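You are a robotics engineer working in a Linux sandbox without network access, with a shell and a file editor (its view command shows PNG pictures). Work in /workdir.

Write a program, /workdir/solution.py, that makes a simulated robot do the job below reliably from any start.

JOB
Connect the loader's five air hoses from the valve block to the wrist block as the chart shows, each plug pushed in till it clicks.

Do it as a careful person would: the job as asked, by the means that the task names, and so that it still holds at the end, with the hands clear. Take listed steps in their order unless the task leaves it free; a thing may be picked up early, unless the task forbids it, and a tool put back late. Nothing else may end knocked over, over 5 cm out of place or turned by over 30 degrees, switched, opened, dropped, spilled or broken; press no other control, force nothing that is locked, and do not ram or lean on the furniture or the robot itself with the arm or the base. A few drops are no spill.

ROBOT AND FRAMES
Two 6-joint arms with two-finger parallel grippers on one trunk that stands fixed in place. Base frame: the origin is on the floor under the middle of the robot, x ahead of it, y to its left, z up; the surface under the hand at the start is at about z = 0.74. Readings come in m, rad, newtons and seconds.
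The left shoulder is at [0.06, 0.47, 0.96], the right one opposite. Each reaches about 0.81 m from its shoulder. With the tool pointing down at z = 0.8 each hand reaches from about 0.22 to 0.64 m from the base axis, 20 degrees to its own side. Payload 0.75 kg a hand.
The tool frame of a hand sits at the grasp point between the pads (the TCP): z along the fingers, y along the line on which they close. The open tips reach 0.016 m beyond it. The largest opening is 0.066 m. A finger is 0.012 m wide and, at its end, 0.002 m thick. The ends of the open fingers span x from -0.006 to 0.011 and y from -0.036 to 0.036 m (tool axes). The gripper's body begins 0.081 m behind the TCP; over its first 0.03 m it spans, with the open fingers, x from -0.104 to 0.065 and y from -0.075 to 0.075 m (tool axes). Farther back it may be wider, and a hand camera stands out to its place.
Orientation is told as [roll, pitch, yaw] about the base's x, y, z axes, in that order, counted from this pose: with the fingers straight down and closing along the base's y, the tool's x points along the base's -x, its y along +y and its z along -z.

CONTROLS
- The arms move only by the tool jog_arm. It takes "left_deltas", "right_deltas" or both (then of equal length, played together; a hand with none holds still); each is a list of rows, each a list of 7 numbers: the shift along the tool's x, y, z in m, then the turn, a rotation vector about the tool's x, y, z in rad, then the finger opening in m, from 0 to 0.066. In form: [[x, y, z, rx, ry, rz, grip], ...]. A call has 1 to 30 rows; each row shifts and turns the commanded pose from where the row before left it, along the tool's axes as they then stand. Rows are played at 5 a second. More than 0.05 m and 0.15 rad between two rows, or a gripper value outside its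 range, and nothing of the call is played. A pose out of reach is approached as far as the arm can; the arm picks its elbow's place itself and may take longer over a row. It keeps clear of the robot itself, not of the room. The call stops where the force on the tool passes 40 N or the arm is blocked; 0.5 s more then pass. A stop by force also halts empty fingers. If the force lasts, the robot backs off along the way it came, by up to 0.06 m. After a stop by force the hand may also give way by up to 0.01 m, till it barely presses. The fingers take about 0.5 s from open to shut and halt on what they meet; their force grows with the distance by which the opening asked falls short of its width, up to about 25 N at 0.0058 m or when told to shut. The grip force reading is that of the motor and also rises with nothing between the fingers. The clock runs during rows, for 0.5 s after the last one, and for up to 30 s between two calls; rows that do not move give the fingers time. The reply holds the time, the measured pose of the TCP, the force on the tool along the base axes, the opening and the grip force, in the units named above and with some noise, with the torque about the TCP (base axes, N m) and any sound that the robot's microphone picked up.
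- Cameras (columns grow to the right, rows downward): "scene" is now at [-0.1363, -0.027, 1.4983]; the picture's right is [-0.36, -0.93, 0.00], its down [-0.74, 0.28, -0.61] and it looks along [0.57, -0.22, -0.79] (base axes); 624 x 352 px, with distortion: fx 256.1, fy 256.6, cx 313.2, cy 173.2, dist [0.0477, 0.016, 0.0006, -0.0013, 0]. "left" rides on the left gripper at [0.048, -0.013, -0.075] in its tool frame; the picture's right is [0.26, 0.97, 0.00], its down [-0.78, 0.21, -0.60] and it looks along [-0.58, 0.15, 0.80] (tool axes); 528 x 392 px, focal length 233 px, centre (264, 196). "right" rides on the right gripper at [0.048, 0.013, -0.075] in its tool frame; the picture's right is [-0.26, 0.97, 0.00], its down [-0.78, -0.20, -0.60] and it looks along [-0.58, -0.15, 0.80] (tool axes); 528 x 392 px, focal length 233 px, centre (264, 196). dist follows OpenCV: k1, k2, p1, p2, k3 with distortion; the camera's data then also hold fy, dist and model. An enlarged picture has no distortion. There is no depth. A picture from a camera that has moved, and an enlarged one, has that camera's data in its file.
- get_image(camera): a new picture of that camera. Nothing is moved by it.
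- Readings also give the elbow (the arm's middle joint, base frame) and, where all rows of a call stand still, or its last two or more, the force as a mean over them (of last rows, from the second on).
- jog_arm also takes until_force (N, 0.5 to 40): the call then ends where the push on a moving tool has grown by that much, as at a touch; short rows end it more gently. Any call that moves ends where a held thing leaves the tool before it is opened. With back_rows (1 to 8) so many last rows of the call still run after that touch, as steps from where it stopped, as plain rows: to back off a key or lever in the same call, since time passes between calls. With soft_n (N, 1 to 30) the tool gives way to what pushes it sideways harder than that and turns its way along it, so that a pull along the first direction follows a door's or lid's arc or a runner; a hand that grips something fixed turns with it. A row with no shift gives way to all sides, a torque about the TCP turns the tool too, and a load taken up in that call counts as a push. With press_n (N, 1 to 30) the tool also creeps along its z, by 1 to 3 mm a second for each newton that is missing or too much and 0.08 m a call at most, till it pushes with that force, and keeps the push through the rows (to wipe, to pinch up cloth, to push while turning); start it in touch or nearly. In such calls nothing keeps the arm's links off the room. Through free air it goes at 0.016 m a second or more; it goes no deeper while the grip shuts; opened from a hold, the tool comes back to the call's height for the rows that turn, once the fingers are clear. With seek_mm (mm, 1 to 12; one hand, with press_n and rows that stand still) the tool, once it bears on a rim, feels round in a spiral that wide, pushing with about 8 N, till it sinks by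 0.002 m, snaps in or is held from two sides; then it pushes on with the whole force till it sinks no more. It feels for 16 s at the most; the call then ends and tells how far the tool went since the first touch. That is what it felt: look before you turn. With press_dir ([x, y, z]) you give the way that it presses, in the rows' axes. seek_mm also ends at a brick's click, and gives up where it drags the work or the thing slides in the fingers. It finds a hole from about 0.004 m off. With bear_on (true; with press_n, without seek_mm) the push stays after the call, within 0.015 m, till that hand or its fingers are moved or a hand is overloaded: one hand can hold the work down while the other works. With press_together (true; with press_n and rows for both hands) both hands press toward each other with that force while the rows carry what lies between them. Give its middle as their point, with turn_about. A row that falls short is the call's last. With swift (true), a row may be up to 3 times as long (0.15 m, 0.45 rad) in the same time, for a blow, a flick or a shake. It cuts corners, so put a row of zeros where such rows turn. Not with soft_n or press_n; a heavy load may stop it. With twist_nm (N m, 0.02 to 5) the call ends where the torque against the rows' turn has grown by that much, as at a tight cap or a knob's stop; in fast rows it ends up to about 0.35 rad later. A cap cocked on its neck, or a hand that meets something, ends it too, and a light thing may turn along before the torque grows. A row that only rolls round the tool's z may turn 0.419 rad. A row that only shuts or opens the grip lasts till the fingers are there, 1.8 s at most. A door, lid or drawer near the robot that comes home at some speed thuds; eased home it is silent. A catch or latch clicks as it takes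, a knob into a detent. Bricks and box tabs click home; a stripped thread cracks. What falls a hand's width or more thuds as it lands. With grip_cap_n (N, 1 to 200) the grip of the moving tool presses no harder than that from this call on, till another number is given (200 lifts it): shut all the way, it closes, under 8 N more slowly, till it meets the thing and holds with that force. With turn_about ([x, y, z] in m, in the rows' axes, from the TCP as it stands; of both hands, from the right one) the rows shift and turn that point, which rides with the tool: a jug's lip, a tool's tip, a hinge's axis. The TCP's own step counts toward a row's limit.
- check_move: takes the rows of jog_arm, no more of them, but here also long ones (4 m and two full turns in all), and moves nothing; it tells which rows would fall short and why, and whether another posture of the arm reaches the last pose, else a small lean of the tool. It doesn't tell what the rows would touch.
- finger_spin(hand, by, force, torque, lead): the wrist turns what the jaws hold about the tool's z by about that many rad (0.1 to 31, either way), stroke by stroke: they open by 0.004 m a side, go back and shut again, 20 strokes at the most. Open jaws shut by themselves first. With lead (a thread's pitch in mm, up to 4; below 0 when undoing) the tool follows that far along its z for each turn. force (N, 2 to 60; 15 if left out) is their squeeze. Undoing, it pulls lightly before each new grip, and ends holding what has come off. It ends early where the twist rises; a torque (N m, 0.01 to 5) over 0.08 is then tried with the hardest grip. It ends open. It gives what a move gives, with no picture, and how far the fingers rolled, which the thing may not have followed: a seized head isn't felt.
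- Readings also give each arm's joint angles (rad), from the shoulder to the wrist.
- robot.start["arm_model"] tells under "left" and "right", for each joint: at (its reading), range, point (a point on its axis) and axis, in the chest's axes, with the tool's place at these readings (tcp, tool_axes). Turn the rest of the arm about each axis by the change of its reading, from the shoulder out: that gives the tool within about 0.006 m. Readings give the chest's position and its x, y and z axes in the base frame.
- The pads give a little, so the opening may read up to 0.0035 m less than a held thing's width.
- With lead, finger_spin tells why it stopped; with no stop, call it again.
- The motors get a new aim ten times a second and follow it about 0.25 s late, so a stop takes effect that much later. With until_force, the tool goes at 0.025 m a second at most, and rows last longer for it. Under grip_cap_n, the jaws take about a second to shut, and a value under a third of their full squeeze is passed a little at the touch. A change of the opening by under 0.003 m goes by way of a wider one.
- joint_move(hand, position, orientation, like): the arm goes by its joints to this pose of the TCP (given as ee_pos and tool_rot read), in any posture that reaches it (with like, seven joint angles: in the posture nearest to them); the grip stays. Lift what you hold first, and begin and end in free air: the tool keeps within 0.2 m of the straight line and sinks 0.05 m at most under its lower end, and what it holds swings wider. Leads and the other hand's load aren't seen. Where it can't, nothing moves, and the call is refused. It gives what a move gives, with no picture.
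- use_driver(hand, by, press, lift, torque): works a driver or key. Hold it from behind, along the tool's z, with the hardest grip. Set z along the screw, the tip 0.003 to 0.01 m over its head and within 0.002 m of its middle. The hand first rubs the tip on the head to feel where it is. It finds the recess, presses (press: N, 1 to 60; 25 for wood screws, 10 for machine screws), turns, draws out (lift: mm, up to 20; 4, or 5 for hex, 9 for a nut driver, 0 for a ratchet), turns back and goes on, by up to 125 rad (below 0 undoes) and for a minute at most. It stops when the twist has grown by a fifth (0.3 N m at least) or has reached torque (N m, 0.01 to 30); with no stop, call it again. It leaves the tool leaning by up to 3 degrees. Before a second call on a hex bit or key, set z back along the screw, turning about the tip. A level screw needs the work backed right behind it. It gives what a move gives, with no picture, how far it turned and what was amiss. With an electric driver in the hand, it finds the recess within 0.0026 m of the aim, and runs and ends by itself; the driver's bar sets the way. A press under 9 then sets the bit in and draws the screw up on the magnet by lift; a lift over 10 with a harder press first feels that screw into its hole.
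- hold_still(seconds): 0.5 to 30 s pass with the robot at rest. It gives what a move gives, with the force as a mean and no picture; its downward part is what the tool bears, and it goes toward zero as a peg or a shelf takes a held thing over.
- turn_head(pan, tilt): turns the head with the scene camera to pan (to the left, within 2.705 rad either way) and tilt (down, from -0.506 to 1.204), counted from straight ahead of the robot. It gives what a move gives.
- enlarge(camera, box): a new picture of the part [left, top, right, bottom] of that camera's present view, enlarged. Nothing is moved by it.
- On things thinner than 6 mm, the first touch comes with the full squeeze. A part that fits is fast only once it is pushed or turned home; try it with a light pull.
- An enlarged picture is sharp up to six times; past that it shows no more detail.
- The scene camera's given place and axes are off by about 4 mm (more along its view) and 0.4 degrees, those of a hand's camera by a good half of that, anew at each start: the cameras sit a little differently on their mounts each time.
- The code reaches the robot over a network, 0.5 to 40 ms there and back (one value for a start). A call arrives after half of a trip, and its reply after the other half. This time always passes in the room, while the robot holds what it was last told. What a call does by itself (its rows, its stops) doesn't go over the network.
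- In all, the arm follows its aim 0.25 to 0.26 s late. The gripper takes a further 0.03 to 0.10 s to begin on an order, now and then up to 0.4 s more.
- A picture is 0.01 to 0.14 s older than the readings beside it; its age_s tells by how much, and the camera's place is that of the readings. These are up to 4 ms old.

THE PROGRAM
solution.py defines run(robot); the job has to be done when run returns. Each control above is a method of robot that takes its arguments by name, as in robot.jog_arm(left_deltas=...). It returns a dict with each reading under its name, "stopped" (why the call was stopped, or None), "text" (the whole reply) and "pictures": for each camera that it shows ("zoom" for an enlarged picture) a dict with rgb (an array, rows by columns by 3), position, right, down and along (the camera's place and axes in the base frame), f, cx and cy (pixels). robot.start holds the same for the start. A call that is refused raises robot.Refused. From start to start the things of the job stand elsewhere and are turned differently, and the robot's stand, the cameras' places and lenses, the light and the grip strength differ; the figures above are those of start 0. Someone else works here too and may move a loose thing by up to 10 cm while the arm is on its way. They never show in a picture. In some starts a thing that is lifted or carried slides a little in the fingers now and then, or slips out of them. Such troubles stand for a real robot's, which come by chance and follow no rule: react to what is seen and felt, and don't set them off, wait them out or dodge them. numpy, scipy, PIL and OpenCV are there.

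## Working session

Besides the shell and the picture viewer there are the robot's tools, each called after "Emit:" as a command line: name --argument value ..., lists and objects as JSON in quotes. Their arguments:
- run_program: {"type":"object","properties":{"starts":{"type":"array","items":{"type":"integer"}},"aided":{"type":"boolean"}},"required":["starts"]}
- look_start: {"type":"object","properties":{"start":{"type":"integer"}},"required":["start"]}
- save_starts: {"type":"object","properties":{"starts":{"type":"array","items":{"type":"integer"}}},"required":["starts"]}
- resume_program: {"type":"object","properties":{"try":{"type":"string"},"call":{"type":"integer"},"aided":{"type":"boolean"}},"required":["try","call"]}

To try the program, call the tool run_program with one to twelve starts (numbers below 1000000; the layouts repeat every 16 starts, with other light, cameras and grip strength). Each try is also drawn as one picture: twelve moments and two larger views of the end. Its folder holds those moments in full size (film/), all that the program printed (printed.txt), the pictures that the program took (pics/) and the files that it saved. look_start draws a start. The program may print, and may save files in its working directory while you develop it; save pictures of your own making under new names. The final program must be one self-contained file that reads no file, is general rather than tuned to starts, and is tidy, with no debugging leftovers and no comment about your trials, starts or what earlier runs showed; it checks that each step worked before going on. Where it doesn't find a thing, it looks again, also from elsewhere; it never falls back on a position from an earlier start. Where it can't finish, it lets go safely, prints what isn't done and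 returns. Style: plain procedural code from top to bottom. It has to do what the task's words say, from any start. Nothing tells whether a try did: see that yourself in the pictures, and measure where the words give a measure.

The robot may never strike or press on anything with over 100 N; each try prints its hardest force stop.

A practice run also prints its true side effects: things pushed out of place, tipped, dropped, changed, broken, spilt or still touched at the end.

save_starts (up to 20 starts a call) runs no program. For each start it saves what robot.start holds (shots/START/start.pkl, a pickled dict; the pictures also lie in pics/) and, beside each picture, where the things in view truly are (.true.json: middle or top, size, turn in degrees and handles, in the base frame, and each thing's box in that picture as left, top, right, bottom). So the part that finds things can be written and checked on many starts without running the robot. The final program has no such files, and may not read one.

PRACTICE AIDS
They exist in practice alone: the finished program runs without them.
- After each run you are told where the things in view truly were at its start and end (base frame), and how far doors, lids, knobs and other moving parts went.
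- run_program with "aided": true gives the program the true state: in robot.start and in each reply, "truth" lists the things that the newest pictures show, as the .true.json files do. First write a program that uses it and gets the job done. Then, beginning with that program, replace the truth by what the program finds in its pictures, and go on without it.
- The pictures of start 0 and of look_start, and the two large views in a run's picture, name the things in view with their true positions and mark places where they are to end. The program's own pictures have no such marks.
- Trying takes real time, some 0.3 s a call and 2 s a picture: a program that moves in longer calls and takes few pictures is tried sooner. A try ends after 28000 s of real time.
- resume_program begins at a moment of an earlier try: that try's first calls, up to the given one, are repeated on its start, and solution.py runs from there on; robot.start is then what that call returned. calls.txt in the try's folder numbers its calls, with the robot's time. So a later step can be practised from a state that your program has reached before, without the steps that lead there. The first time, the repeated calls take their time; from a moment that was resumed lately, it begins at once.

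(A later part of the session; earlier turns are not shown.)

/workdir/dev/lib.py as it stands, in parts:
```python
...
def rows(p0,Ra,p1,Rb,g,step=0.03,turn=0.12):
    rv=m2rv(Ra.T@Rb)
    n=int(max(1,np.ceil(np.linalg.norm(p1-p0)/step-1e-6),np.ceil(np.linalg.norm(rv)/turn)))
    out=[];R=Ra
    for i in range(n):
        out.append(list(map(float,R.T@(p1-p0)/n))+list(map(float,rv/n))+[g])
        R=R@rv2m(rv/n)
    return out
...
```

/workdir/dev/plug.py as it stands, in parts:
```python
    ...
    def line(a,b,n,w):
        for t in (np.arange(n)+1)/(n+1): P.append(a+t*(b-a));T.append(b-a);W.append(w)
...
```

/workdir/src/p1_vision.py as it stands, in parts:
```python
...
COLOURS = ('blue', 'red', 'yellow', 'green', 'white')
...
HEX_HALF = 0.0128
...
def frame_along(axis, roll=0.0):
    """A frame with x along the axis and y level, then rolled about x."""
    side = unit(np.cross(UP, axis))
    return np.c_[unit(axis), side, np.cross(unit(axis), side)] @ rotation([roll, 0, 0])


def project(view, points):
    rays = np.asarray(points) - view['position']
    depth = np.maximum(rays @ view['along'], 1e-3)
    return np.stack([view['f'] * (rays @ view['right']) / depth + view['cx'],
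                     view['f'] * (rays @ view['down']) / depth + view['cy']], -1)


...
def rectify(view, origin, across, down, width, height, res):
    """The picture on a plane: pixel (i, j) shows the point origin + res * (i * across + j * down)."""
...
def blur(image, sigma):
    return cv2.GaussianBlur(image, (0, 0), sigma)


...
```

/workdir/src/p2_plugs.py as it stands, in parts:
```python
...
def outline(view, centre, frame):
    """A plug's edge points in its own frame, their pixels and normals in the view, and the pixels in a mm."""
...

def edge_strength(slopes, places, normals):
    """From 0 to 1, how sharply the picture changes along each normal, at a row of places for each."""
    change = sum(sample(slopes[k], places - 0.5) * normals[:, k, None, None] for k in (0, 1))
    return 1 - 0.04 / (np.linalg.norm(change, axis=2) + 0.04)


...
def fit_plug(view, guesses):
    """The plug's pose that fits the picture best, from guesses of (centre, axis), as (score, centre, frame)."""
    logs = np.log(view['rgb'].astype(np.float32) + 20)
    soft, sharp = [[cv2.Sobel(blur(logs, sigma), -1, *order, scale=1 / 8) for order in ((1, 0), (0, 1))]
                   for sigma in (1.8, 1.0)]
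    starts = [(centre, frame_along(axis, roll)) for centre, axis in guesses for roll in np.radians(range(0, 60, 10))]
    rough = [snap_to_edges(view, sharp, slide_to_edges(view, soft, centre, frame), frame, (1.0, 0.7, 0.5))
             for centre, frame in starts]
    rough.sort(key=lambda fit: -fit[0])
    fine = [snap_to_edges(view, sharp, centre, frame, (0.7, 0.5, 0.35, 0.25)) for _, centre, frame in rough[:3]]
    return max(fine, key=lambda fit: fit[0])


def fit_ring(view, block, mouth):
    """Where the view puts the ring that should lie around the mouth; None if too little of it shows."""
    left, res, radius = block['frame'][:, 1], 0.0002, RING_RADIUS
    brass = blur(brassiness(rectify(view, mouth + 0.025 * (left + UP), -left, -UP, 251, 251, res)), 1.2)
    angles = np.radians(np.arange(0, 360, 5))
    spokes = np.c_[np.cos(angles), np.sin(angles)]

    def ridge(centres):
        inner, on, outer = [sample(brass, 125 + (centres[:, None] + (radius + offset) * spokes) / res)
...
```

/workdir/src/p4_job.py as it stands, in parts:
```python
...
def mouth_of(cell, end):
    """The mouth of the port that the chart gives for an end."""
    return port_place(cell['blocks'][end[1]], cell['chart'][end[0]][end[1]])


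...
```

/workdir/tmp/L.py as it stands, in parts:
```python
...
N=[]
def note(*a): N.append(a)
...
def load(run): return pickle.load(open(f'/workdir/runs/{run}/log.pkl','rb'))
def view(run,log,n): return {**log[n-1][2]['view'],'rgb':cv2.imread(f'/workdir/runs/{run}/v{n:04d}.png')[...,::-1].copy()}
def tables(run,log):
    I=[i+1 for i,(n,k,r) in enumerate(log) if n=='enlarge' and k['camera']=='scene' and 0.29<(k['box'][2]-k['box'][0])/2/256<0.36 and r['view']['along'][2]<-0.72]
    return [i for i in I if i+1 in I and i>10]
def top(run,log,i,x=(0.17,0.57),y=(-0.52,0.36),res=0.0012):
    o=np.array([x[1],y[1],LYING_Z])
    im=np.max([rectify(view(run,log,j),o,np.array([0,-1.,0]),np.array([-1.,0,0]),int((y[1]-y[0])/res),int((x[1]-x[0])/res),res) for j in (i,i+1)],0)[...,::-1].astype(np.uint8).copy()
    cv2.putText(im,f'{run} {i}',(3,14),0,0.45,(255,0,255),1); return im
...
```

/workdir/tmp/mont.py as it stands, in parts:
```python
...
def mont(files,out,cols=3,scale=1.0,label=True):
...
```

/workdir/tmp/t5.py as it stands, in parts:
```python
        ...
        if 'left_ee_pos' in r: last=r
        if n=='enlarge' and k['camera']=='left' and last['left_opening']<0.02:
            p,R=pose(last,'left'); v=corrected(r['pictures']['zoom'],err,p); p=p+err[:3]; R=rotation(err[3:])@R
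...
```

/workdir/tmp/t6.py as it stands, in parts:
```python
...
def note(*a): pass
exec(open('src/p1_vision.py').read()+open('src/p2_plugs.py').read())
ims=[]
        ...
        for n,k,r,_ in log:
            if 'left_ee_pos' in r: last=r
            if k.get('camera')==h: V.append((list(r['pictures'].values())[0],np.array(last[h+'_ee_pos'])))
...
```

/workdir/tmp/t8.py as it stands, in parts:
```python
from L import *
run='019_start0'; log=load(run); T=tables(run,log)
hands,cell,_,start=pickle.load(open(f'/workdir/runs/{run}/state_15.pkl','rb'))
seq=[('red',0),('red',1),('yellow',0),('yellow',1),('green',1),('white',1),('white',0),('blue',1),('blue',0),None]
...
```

View /workdir/tmp/a.png

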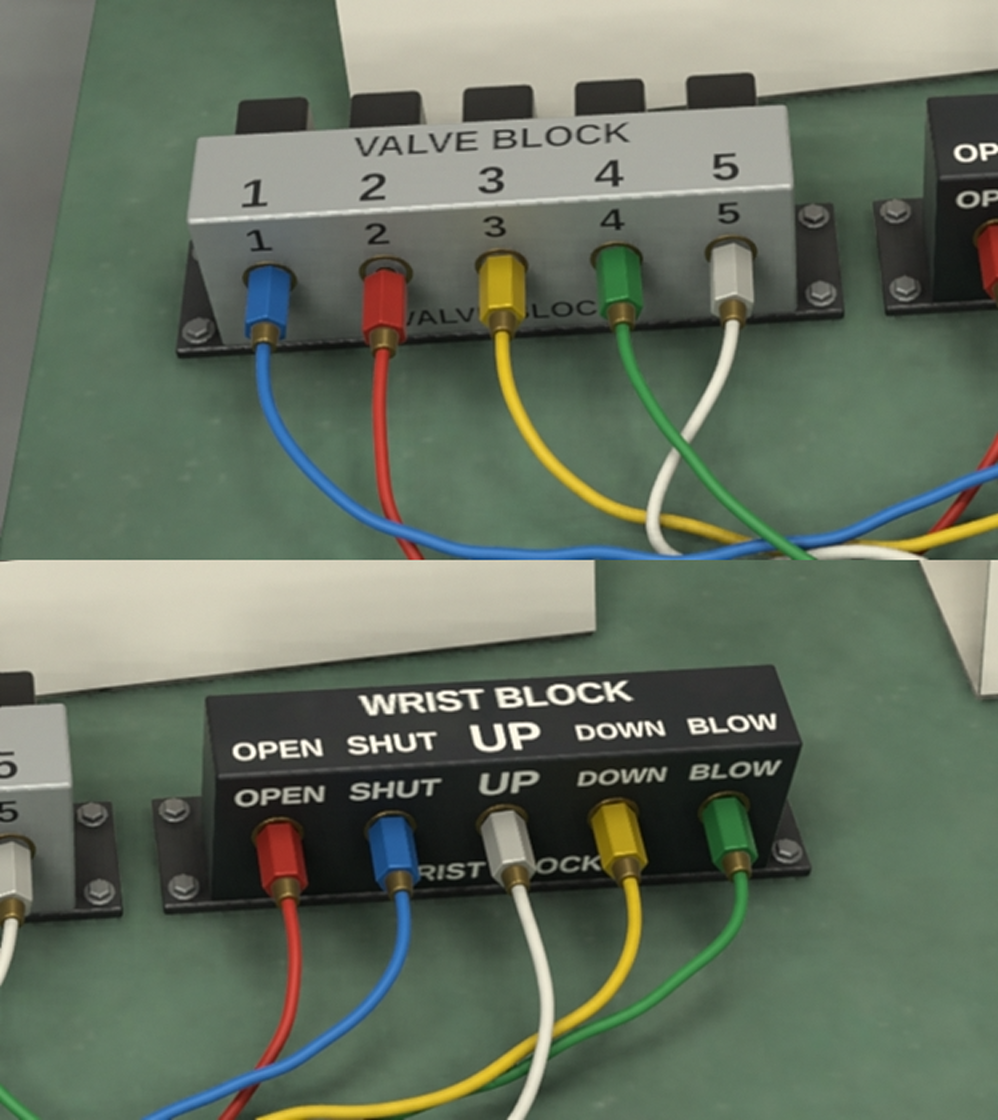

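```bash
cd /workdir/tmp && cat > t9.py <<'EOF'
from L import *
run='019_start0'; log=load(run); T=tables(run,log)
hands,cell,_,start=pickle.load(open(f'/workdir/runs/{run}/state_15.pkl','rb'))
ims=[]
for i in T[1:]:
    v=view(run,log,i); b=cell['blocks'][0]; ahead,left,_=b['frame'].T
    im=rectify(v,b['centre']+0.11*left+0.015*ahead,-left,-ahead,730,220,0.0003)[...,::-1].astype(np.uint8).copy()
    cv2.putText(im,str(i),(3,14),0,0.5,(255,0,255),1); cv2.line(im,(0,50+93),(730,50+93),(255,0,255),1); ims.append(im)
mont(ims,'/workdir/tmp/a.png',2)
for n in range(40,54): print(n,log[n-1][0],log[n-1][2].get('left_ee_pos'),log[n-1][2].get('left_force'),log[n-1][2].get('left_opening'),log[n-1][2].get('heard'),[ (t['name'],t['middle']) for t in log[n-1][2].get('truth',[]) if 'red hose plug' in t['name']])
print(log[47][2]['text'])
EOF
python3 t9.py; grep -E "snap|eased" ../runs/019_start0/notes.txt | grep -v HEARD
```

```text
[48]   push 6 [11.844  0.918 -0.291] [-13.1   5.4   3.2] 0.0142 snap
[49]   eased [12.072  0.623 -0.32 ] [-7.   5.9  3.4]
[92]   push 14 [13.59   0.214 -0.271] [-21.9  -6.1  -0.8] 0.0162 snap
[93]   eased [13.539 -0.111 -0.482] [-10.2  -8.2   3. ]
[136]   push 12 [14.364  0.709 -0.725] [-22.6  10.3   2.1] 0.0162 snap
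[137]   eased [13.954  0.045 -1.017] [-4.6  3.3  3.8]
[178]   push 10 [13.692  0.417 -0.942] [-12.2  -0.9   0.3] 0.0162 snap
[179]   eased [13.84   0.095 -1.243] [-5.5 -3.2  2.8]
[221]   push 12 [13.27   0.672 -0.261] [-20.8  -3.2   0.4] 0.0162 snap
[222]   eased [13.172  0.342 -0.233] [-7.  -2.7  2.4]
[263]   push 10 [12.122  0.003 -0.662] [-17.1  -4.7  -0.7] 0.0162 snap
[264]   eased [12.447 -0.301 -0.405] [-4.3 -1.5  3.1]
[306]   push 10 [13.235  0.187 -0.836] [-18.    8.9   0.2] 0.0162 snap
[307]   eased [12.758 -0.443 -1.245] [-10.5  10.4   1.4]
[351]   push 16 [12.357  0.81   0.051] [-21.9  -3.3  -2.2] 0.0163 snap
[352]   eased [12.882  0.454  0.326] [-5.2 -2.7  0.6]
[396]   push 12 [14.906  0.682 -0.699] [-22.2   8.5   1.6] 0.0142 snap
[397]   eased [14.683  0.332 -1.09 ] [-6.4  3.9  2.8]Traceback (most recent call last):
  File "/workdir/tmp/t9.py", line 10, in <module>
    for n in range(40,54): print(n,log[n-1][0],log[n-1][2].get('left_ee_pos'),log[n-1][2].get('left_force'),log[n-1][2].get('left_opening'),log[n-1][2].get('heard'),[ (t['name'],t['middle']) for t in log[n-1][2].get('truth',[]) if 'red hose plug' in t['name']])
                                                                                                                                                                                  ~^^^^^^^^^^
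KeyError: 'middle'
```

View /workdir/tmp/a.png

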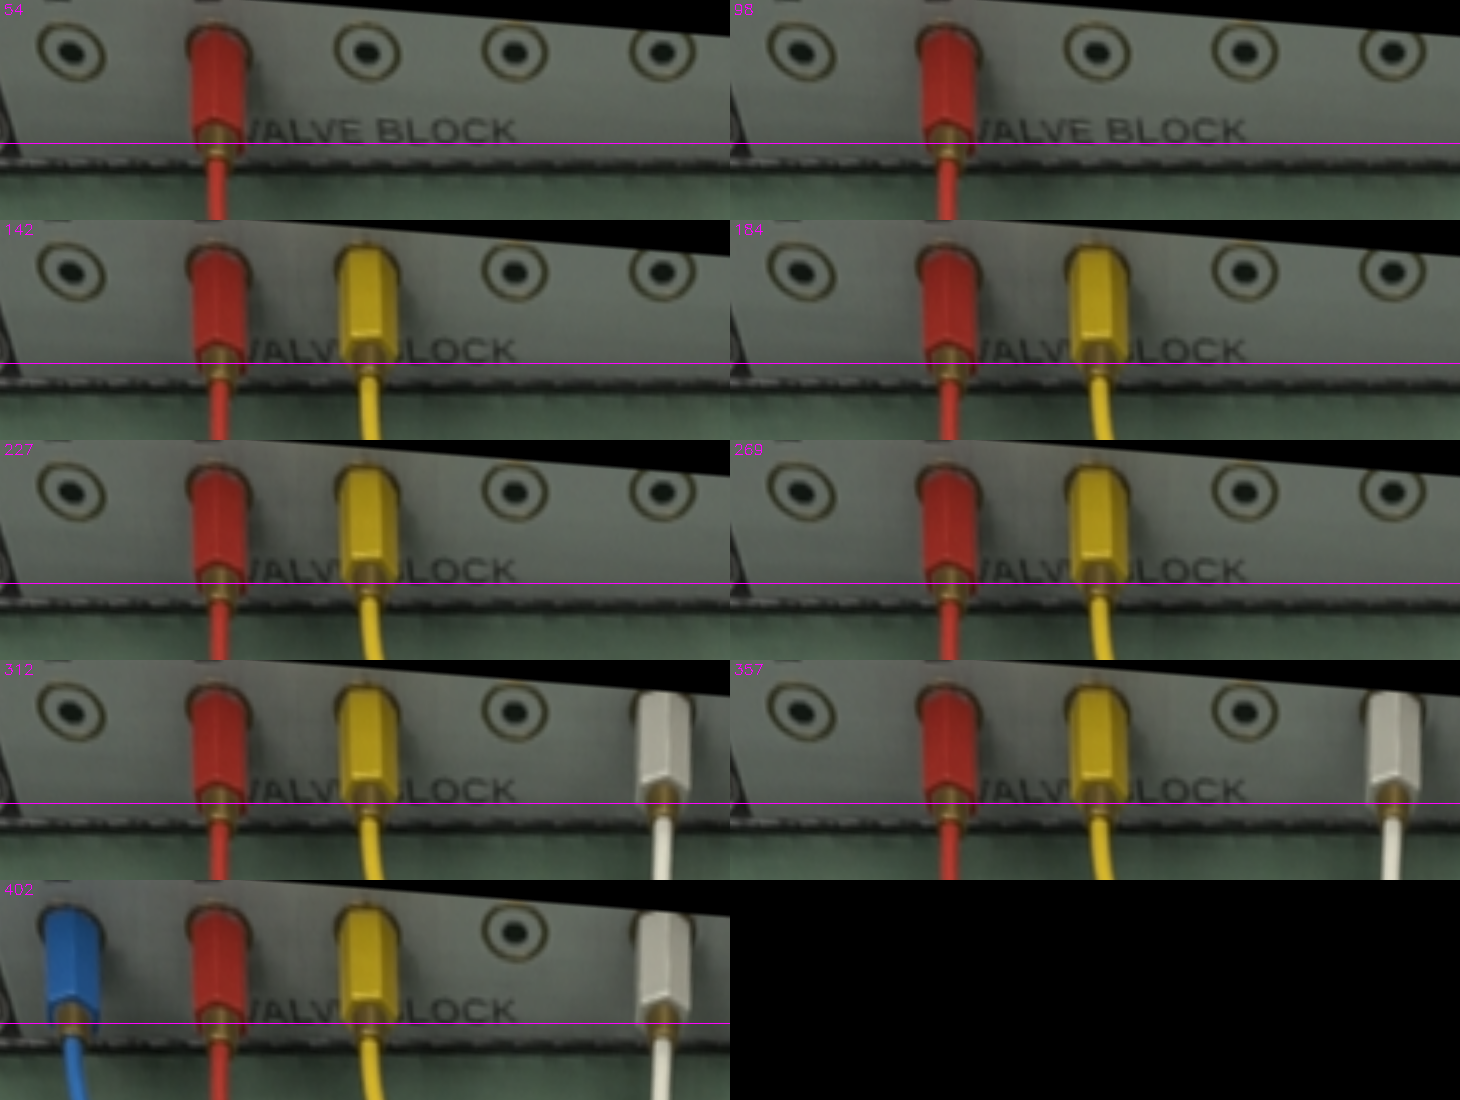

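```bash
cd /workdir/tmp && cat > t9.py <<'EOF'
from L import *
run='019_start0'; log=load(run)
print([t for t in log[34][2]['truth'] if 'plug' in t['name']][:1])
for n in list(range(35,56))+[98,142,184,227,269,312,357,402]: 
    print(n,log[n-1][0],log[n-1][2].get('left_ee_pos'),log[n-1][2].get('left_force'),log[n-1][2].get('left_opening'),log[n-1][2].get('heard'),[ [v for k,v in t.items() if k not in('name','size','box','handles')] for t in log[n-1][2].get('truth',[]) if 'red hose plug' in t['name']])
print(log[47][2]['text'])
EOF
python3 t9.py | cut -c1-300
```

```text
[{'name': 'green hose plug', 'centre': [0.371, 0.058, 0.748], 'size': [0.015, 0.018, 0.046], 'yaw': 54.0, 'tilt': 90, 'foot_top_z': [0.74, 0.755]}]
35 enlarge None None None None [[[0.458, 0.126, 0.787], 93.0, 88, [0.775, 0.799]], [[0.366, -0.24, 0.748], 9.0, 90, [0.74, 0.755]]]
36 jog_arm [0.4522, 0.1229, 0.8005] [-5.9, 5.7, 2.0] 0.0143 None [[[0.468, 0.124, 0.787], 93.0, 88, [0.775, 0.799]], [[0.366, -0.24, 0.748], 9.0, 90, [0.74, 0.755]]]
37 jog_arm [0.4595, 0.1225, 0.8001] [-6.0, 4.6, 1.7] 0.0143 None [[[0.475, 0.124, 0.786], 93.0, 88, [0.774, 0.798]], [[0.366, -0.24, 0.748], 10.0, 90, [0.74, 0.755]]]
38 jog_arm [0.4633, 0.1211, 0.8007] [-3.6, 3.3, 2.0] 0.0143 None [[[0.479, 0.123, 0.787], 92.0, 88, [0.775, 0.799]], [[0.366, -0.24, 0.748], 11.0, 90, [0.74, 0.755]]]
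39 enlarge None None None None [[[0.479, 0.123, 0.787], 92.0, 88, [0.775, 0.799]], [[0.366, -0.24, 0.748], 11.0, 90, [0.74, 0.755]]]
40 jog_arm [0.4677, 0.122, 0.8] [-5.3, 5.2, 1.4] 0.0143 None [[[0.484, 0.123, 0.786], 93.0, 88, [0.774, 0.798]], [[0.366, -0.24, 0.748], 12.0, 90, [0.74, 0.755]]]
41 jog_arm [0.4709, 0.1218, 0.7996] [-5.6, 5.8, 1.3] 0.0143 None [[[0.487, 0.124, 0.786], 94.0, 87, [0.773, 0.798]], [[0.366, -0.24, 0.748], 14.0, 90, [0.74, 0.755]]]
42 jog_arm [0.4731, 0.1232, 0.7998] [-4.8, 5.2, 1.2] 0.0143 None [[[0.488, 0.124, 0.786], 94.0, 87, [0.773, 0.798]], [[0.366, -0.24, 0.748], 14.0, 90, [0.74, 0.755]]]
43 jog_arm [0.478, 0.1227, 0.8004] [-6.5, 6.3, 1.3] 0.0143 None [[[0.493, 0.124, 0.786], 94.0, 87, [0.774, 0.798]], [[0.366, -0.24, 0.748], 17.0, 90, [0.74, 0.755]]]
44 jog_arm [0.4785, 0.1227, 0.8003] [-5.9, 6.0, 3.1] 0.0142 None [[[0.494, 0.124, 0.786], 93.0, 87, [0.774, 0.798]], [[0.366, -0.24, 0.748], 16.0, 90, [0.74, 0.755]]]
45 jog_arm [0.4805, 0.1226, 0.7998] [-10.5, 8.5, 3.9] 0.0142 None [[[0.496, 0.124, 0.786], 94.0, 87, [0.774, 0.798]], [[0.366, -0.24, 0.748], 16.0, 90, [0.74, 0.755]]]
46 jog_arm [0.4829, 0.1226, 0.8001] [-12.2, 8.3, 5.4] 0.0142 None [[[0.498, 0.124, 0.786], 94.0, 87, [0.774, 0.798]], [[0.366, -0.24, 0.748], 16.0, 90, [0.74, 0.755]]]
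47 jog_arm [0.4848, 0.1227, 0.7998] [-12.0, 5.4, 6.2] 0.0142 None [[[0.5, 0.124, 0.786], 94.0, 87, [0.774, 0.798]], [[0.366, -0.24, 0.748], 16.0, 90, [0.74, 0.755]]]
48 jog_arm [0.4877, 0.1231, 0.7997] [-13.1, 5.4, 3.2] 0.0142 snap [[[0.503, 0.124, 0.786], 93.0, 88, [0.774, 0.798]], [[0.366, -0.24, 0.748], 16.0, 90, [0.74, 0.755]]]
49 jog_arm [0.4879, 0.1228, 0.7996] [-7.0, 5.9, 3.4] 0.0142 None [[[0.503, 0.124, 0.786], 93.0, 88, [0.774, 0.798]], [[0.366, -0.24, 0.748], 16.0, 90, [0.74, 0.755]]]
50 jog_arm [0.4883, 0.1224, 0.8002] [-4.7, 5.3, 1.6] 0.0264 None [[[0.503, 0.124, 0.786], 92.0, 88, [0.774, 0.797]], [[0.366, -0.24, 0.748], 14.0, 90, [0.74, 0.755]]]
51 jog_arm [0.4728, 0.1246, 0.8349] [5.9, -5.1, -2.6] 0.0264 None [[[0.503, 0.124, 0.786], 92.0, 88, [0.774, 0.797]], [[0.366, -0.24, 0.748], 14.0, 90, [0.74, 0.755]]]
52 jog_arm [0.4701, 0.1271, 0.8859] [0.8, 0.2, -3.2] 0.0264 None [[[0.503, 0.124, 0.786], 92.0, 88, [0.774, 0.797]], [[0.366, -0.24, 0.748], 14.0, 90, [0.74, 0.755]]]
53 jog_arm [0.2989, 0.4404, 1.0258] [3.0, 0.0, 0.8] 0.0264 None [[[0.503, 0.124, 0.786], 92.0, 88, [0.774, 0.797]], [[0.366, -0.24, 0.748], 14.0, 90, [0.74, 0.755]]]
54 enlarge None None None None [[[0.503, 0.124, 0.786], 92.0, 88, [0.774, 0.797]], [[0.366, -0.24, 0.748], 14.0, 90, [0.74, 0.755]]]
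55 enlarge None None None None [[[0.503, 0.124, 0.786], 92.0, 88, [0.774, 0.797]], [[0.366, -0.24, 0.748], 14.0, 90, [0.74, 0.755]]]
98 enlarge None None None None [[[0.503, 0.124, 0.785], 91.0, 89, [0.774, 0.797]], [[0.504, -0.112, 0.785], 38.0, 89, [0.777, 0.794]]]
142 enlarge None None None None [[[0.503, 0.124, 0.785], 91.0, 89, [0.774, 0.797]], [[0.504, -0.112, 0.785], 48.0, 89, [0.777, 0.793]]]
184 enlarge None None None None [[[0.503, 0.124, 0.785], 91.0, 90, [0.774, 0.796]], [[0.504, -0.112, 0.785], 55.0, 89, [0.777, 0.793]]]
227 enlarge None None None None [[[0.503, 0.124, 0.785], 91.0, 90, [0.774, 0.796]], [[0.504, -0.112, 0.785], 57.0, 89, [0.777, 0.793]]]
269 enlarge None None None None [[[0.503, 0.124, 0.785], 91.0, 90, [0.774, 0.796]], [[0.504, -0.112, 0.785], 58.0, 89, [0.777, 0.793]]]
312 enlarge None None None None [[[0.503, 0.124, 0.785], 91.0, 90, [0.774, 0.796]], [[0.504, -0.112, 0.785], 63.0, 89, [0.777, 0.793]]]
357 enlarge None None None None [[[0.503, 0.124, 0.785], 91.0, 90, [0.774, 0.796]], [[0.504, -0.112, 0.785], 63.0, 89, [0.777, 0.793]]]
402 enlarge None None None None [[[0.503, 0.124, 0.785], 91.0, 90, [0.774, 0.796]], [[0.504, -0.112, 0.785], 64.0, 89, [0.777, 0.793]]]
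time: 55.5
left_ee_pos: [0.4877, 0.1231, 0.7997]
left_tool_rot: [-0.049, -0.391, 0.011]
left_force: [-13.1, 5.4, 3.2]
left_ft_torque: [0.09, 0.24, 0.27]
left_opening: 0.0142
left_grip_force: 24.9
left_joint angles: [0.766, 0.698, 0.0, 1.463, -0.37, 0.695, 1.018]
left_elbow: [0.23, 0.3052, 1.1526]
right_ee_pos: [0.2988, -0.4607, 1.0105]
right_tool_rot: [0.012, 0.016, -0.026]
right_force: [1.2, 0.6, -0.4]
right_ft_torque: [-0.02, -0.01, -0.04]
right_opening: 0.066
right_grip_force: 0.1
right_joint angles: [0.028, -0.372, 0.0, 2.114, 0.014, 1.417, 0.052]
right_elbow: [0.0026, -0.472, 1.2608]
left joints allow a turn about the tool's z of: [4.014, -1.92]
chest position: [-0.0002, 0.0, 0.96]
chest axes: [[1.0, 0.0, 0.0002], [0.0, 1.0, -0.0001], [-0.0002, 0.0001, 1.0]]
head pan, tilt: [-0.082, 0.85]
heard: snap
```

```bash
cd /workdir/tmp && cat > t9.py <<'EOF'
from L import *
run='020_start0'; log=load(run)
hands,cell,_,start=pickle.load(open(f'/workdir/runs/019_start0/state_15.pkl','rb'))
ims=[]
for i in (1,45):
    v=view(run,log,i); b=cell['blocks'][0]; ahead,left,_=b['frame'].T
    im=rectify(v,b['centre']+0.11*left+0.015*ahead,-left,-ahead,730,220,0.0003)[...,::-1].astype(np.uint8).copy()
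    cv2.putText(im,str(i),(3,14),0,0.5,(255,0,255),1); cv2.line(im,(0,50+93),(730,50+93),(255,0,255),1); ims.append(im)
ims+= [top(run,log,1)]+[f'/workdir/runs/{run}/v{n:04d}.png' for n in (9,17,20)]
mont(ims,'/workdir/tmp/a.png',2)
for n in range(14,23): print(n,log[n-1][0],log[n-1][2].get('left_ee_pos'),log[n-1][2].get('left_force'))
EOF
python3 t9.py | cut -c1-300
```

```text
14 jog_arm [0.3575, 0.0563, 0.7556] [0.4, -2.3, 2.4]
15 jog_arm [0.3576, 0.0567, 0.7553] [1.0, -3.0, 2.0]
16 jog_arm [0.355, 0.0525, 0.7742] [-3.1, 6.8, 0.0]
17 enlarge None None
18 jog_arm [0.3661, 0.048, 0.8575] [0.1, -1.6, -4.0]
19 jog_arm [0.4416, 0.0333, 0.8733] [5.2, -9.3, -2.6]
20 get_image None None
21 jog_arm [0.4428, 0.0308, 0.8175] [0.1, -1.8, 1.6]
22 jog_arm [0.4432, 0.0361, 0.8015] [-6.3, 6.6, 1.9]
```

View /workdir/tmp/a.png

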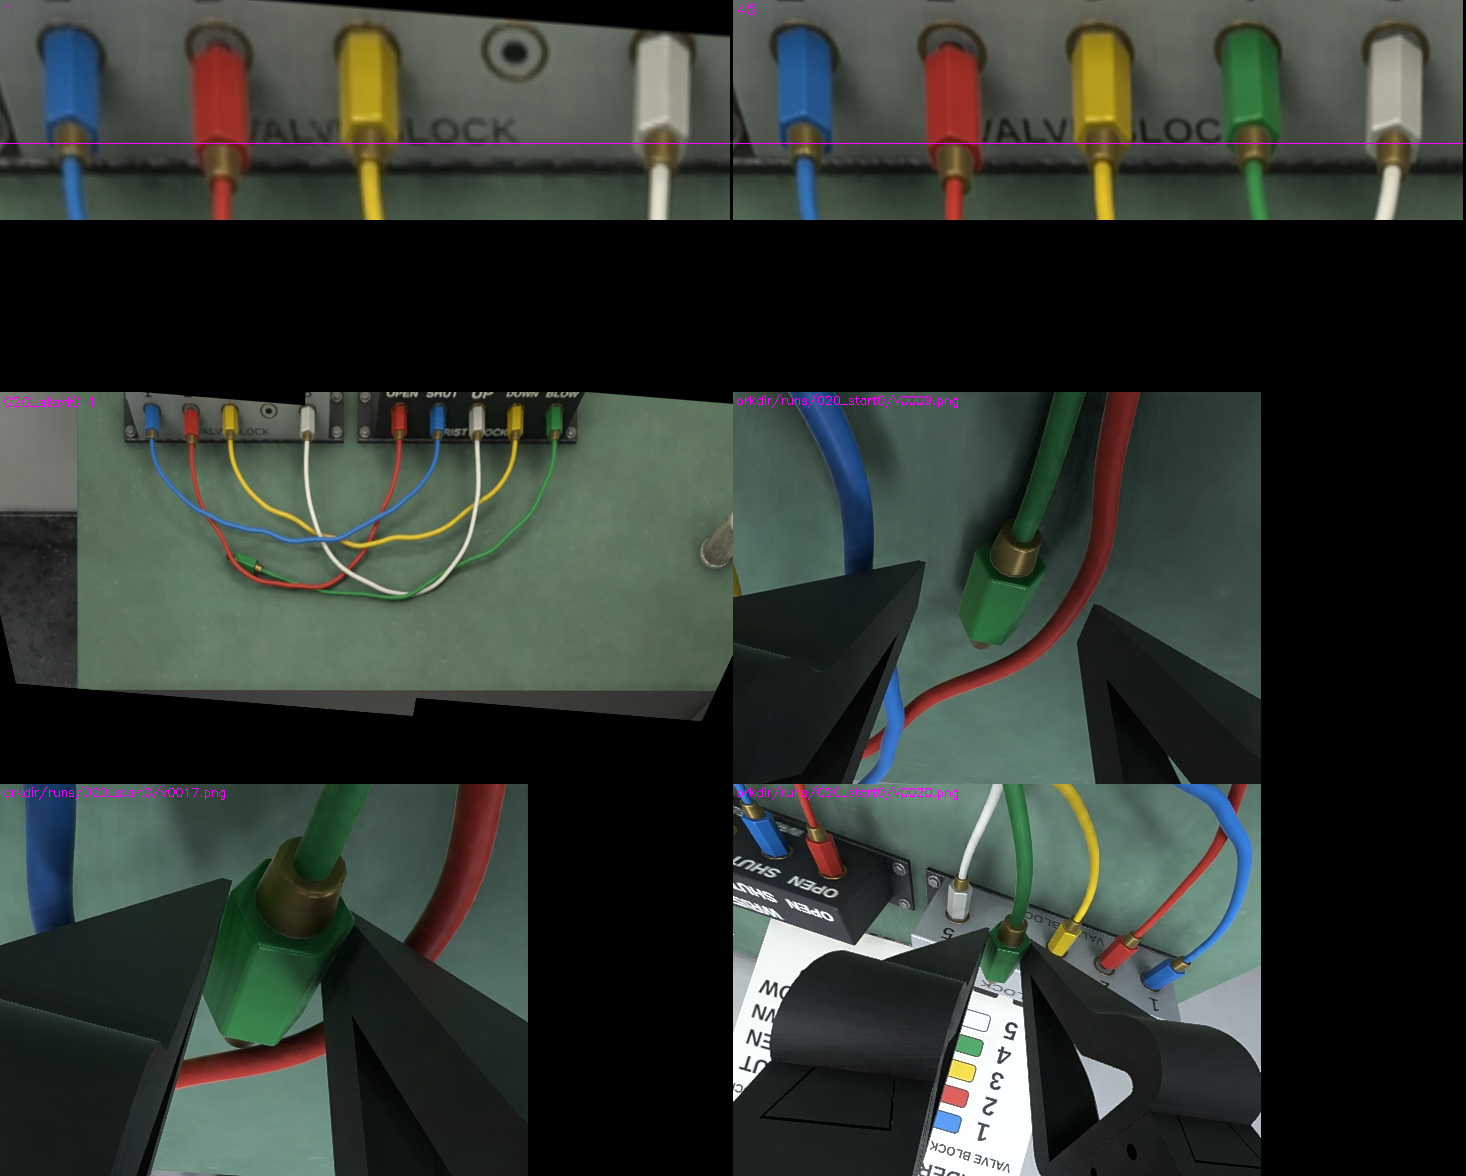

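```bash
cd /workdir && python3 - <<'EOF'
p='src/p2_plugs.py'; s=open(p).read()
s=s.replace('''def edge_strength(''','''def picture_slopes(view, sigma):
    """How the log of each colour changes along the columns and along the rows."""
    logs = blur(np.log(view['rgb'].astype(np.float32) + 20), sigma)
    return [cv2.Sobel(logs, -1, *order, scale=1 / 8) for order in ((1, 0), (0, 1))]


def edge_strength(''',1)
s=s.replace('''    logs = np.log(view['rgb'].astype(np.float32) + 20)
    soft, sharp = [[cv2.Sobel(blur(logs, sigma), -1, *order, scale=1 / 8) for order in ((1, 0), (0, 1))]
                   for sigma in (1.8, 1.0)]
''','''    soft, sharp = picture_slopes(view, 1.8), picture_slopes(view, 1.0)
''')
s=s.replace('''def fit_ring(''','''def standing_out(view, block, mouth):
    """How far the plug in a port stands out from where it is when fully home."""
    ahead, left, _ = block['frame'].T
    slopes, centre, scores = picture_slopes(view, 0.8), mouth - HEX_HALF * ahead, []
    outs, asides = [grid.ravel() for grid in np.meshgrid(np.arange(-0.002, 0.011, 0.0002), np.linspace(-0.001, 0.001, 7))]
    for roll in np.radians(range(0, 60, 6)):
        frame = frame_along(ahead, roll)
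        points, _, normals, _ = outline(view, centre, frame)
        outside = points[:, 0] < HEX_HALF + 1e-4
        places = (centre + points[outside] @ frame.T)[:, None] - outs[:, None] * ahead + asides[:, None] * left
        scores.append(edge_strength(slopes, project(view, places), normals[outside]).mean(0))
    note('out', np.max(scores, 0).reshape(7, -1).max(0)[::3])
    return outs[np.max(scores, 0).argmax()]


def fit_ring(''',1)
open(p,'w').write(s)
EOF
cd tmp; cat > t9.py <<'EOF'
from L import *
np.set_printoptions(precision=2)
run='020_start0'; log=load(run)
hands,cell,_,start=pickle.load(open(f'/workdir/runs/019_start0/state_15.pkl','rb'))
for side,n in enumerate((45,46)):
    v=view(run,log,n); b=cell['blocks'][side]
    for c in COLOURS:
        t=time.time(); o=standing_out(v,b,mouth_of(cell,(c,side))); print(c,side,round(o*1e3,1),N[-1][1],round(time.time()-t,2))
log=load('019_start0'); print([(t['name'],t['centre']) for t in log[401][2]['truth'] if 'plug' in t['name']])
EOF
python3 t9.py
```

```text
blue 0 0.6 [0.74 0.75 0.77 0.78 0.8  0.8  0.8  0.78 0.76 0.73 0.71 0.69 0.68 0.66 0.64 0.63 0.63 0.62 0.62 0.62 0.62 0.61] 0.18
red 0 6.8 [0.62 0.62 0.61 0.61 0.62 0.62 0.62 0.62 0.65 0.67 0.71 0.73 0.74 0.75 0.77 0.78 0.77 0.74 0.72 0.69 0.67 0.65] 0.18
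yellow 0 2.0 [0.72 0.74 0.76 0.77 0.78 0.79 0.8  0.8  0.79 0.78 0.76 0.73 0.7  0.69 0.67 0.65 0.64 0.64 0.63 0.63 0.63 0.64] 0.15
green 0 1.6 [0.66 0.67 0.7  0.71 0.72 0.72 0.73 0.72 0.71 0.7  0.68 0.66 0.64 0.63 0.61 0.6  0.59 0.6  0.59 0.59 0.59 0.6 ] 0.15
white 0 3.6 [0.67 0.68 0.7  0.7  0.74 0.76 0.77 0.78 0.81 0.82 0.81 0.79 0.76 0.72 0.7  0.68 0.67 0.65 0.64 0.63 0.63 0.63] 0.16
blue 1 1.4 [0.76 0.79 0.81 0.82 0.84 0.85 0.85 0.83 0.81 0.79 0.77 0.75 0.73 0.71 0.69 0.68 0.69 0.67 0.67 0.67 0.68 0.67] 0.16
red 1 1.4 [0.74 0.77 0.79 0.79 0.8  0.83 0.84 0.82 0.79 0.76 0.74 0.72 0.71 0.7  0.69 0.68 0.69 0.68 0.67 0.67 0.68 0.67] 0.15
yellow 1 1.2 [0.78 0.81 0.83 0.83 0.85 0.86 0.86 0.84 0.82 0.79 0.76 0.75 0.73 0.71 0.7  0.69 0.68 0.68 0.67 0.68 0.68 0.67] 0.15
green 1 1.4 [0.73 0.76 0.78 0.79 0.8  0.82 0.83 0.82 0.78 0.76 0.73 0.72 0.7  0.68 0.67 0.65 0.65 0.65 0.64 0.65 0.65 0.65] 0.17
white 1 1.8 [0.74 0.76 0.8  0.81 0.81 0.84 0.86 0.86 0.84 0.8  0.77 0.75 0.75 0.74 0.71 0.7  0.69 0.69 0.68 0.67 0.66 0.67] 0.16
[('green hose plug', [0.363, 0.069, 0.748]), ('green hose plug', [0.504, -0.288, 0.785]), ('blue hose plug', [0.504, 0.168, 0.785]), ('blue hose plug', [0.503, -0.156, 0.785]), ('white hose plug', [0.504, -0.008, 0.785]), ('white hose plug', [0.503, -0.2, 0.785]), ('red hose plug', [0.503, 0.124, 0.785]), ('red hose plug', [0.504, -0.112, 0.785]), ('yellow hose plug', [0.504, 0.08, 0.785]), ('yellow hose plug', [0.503, -0.244, 0.785])]
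```

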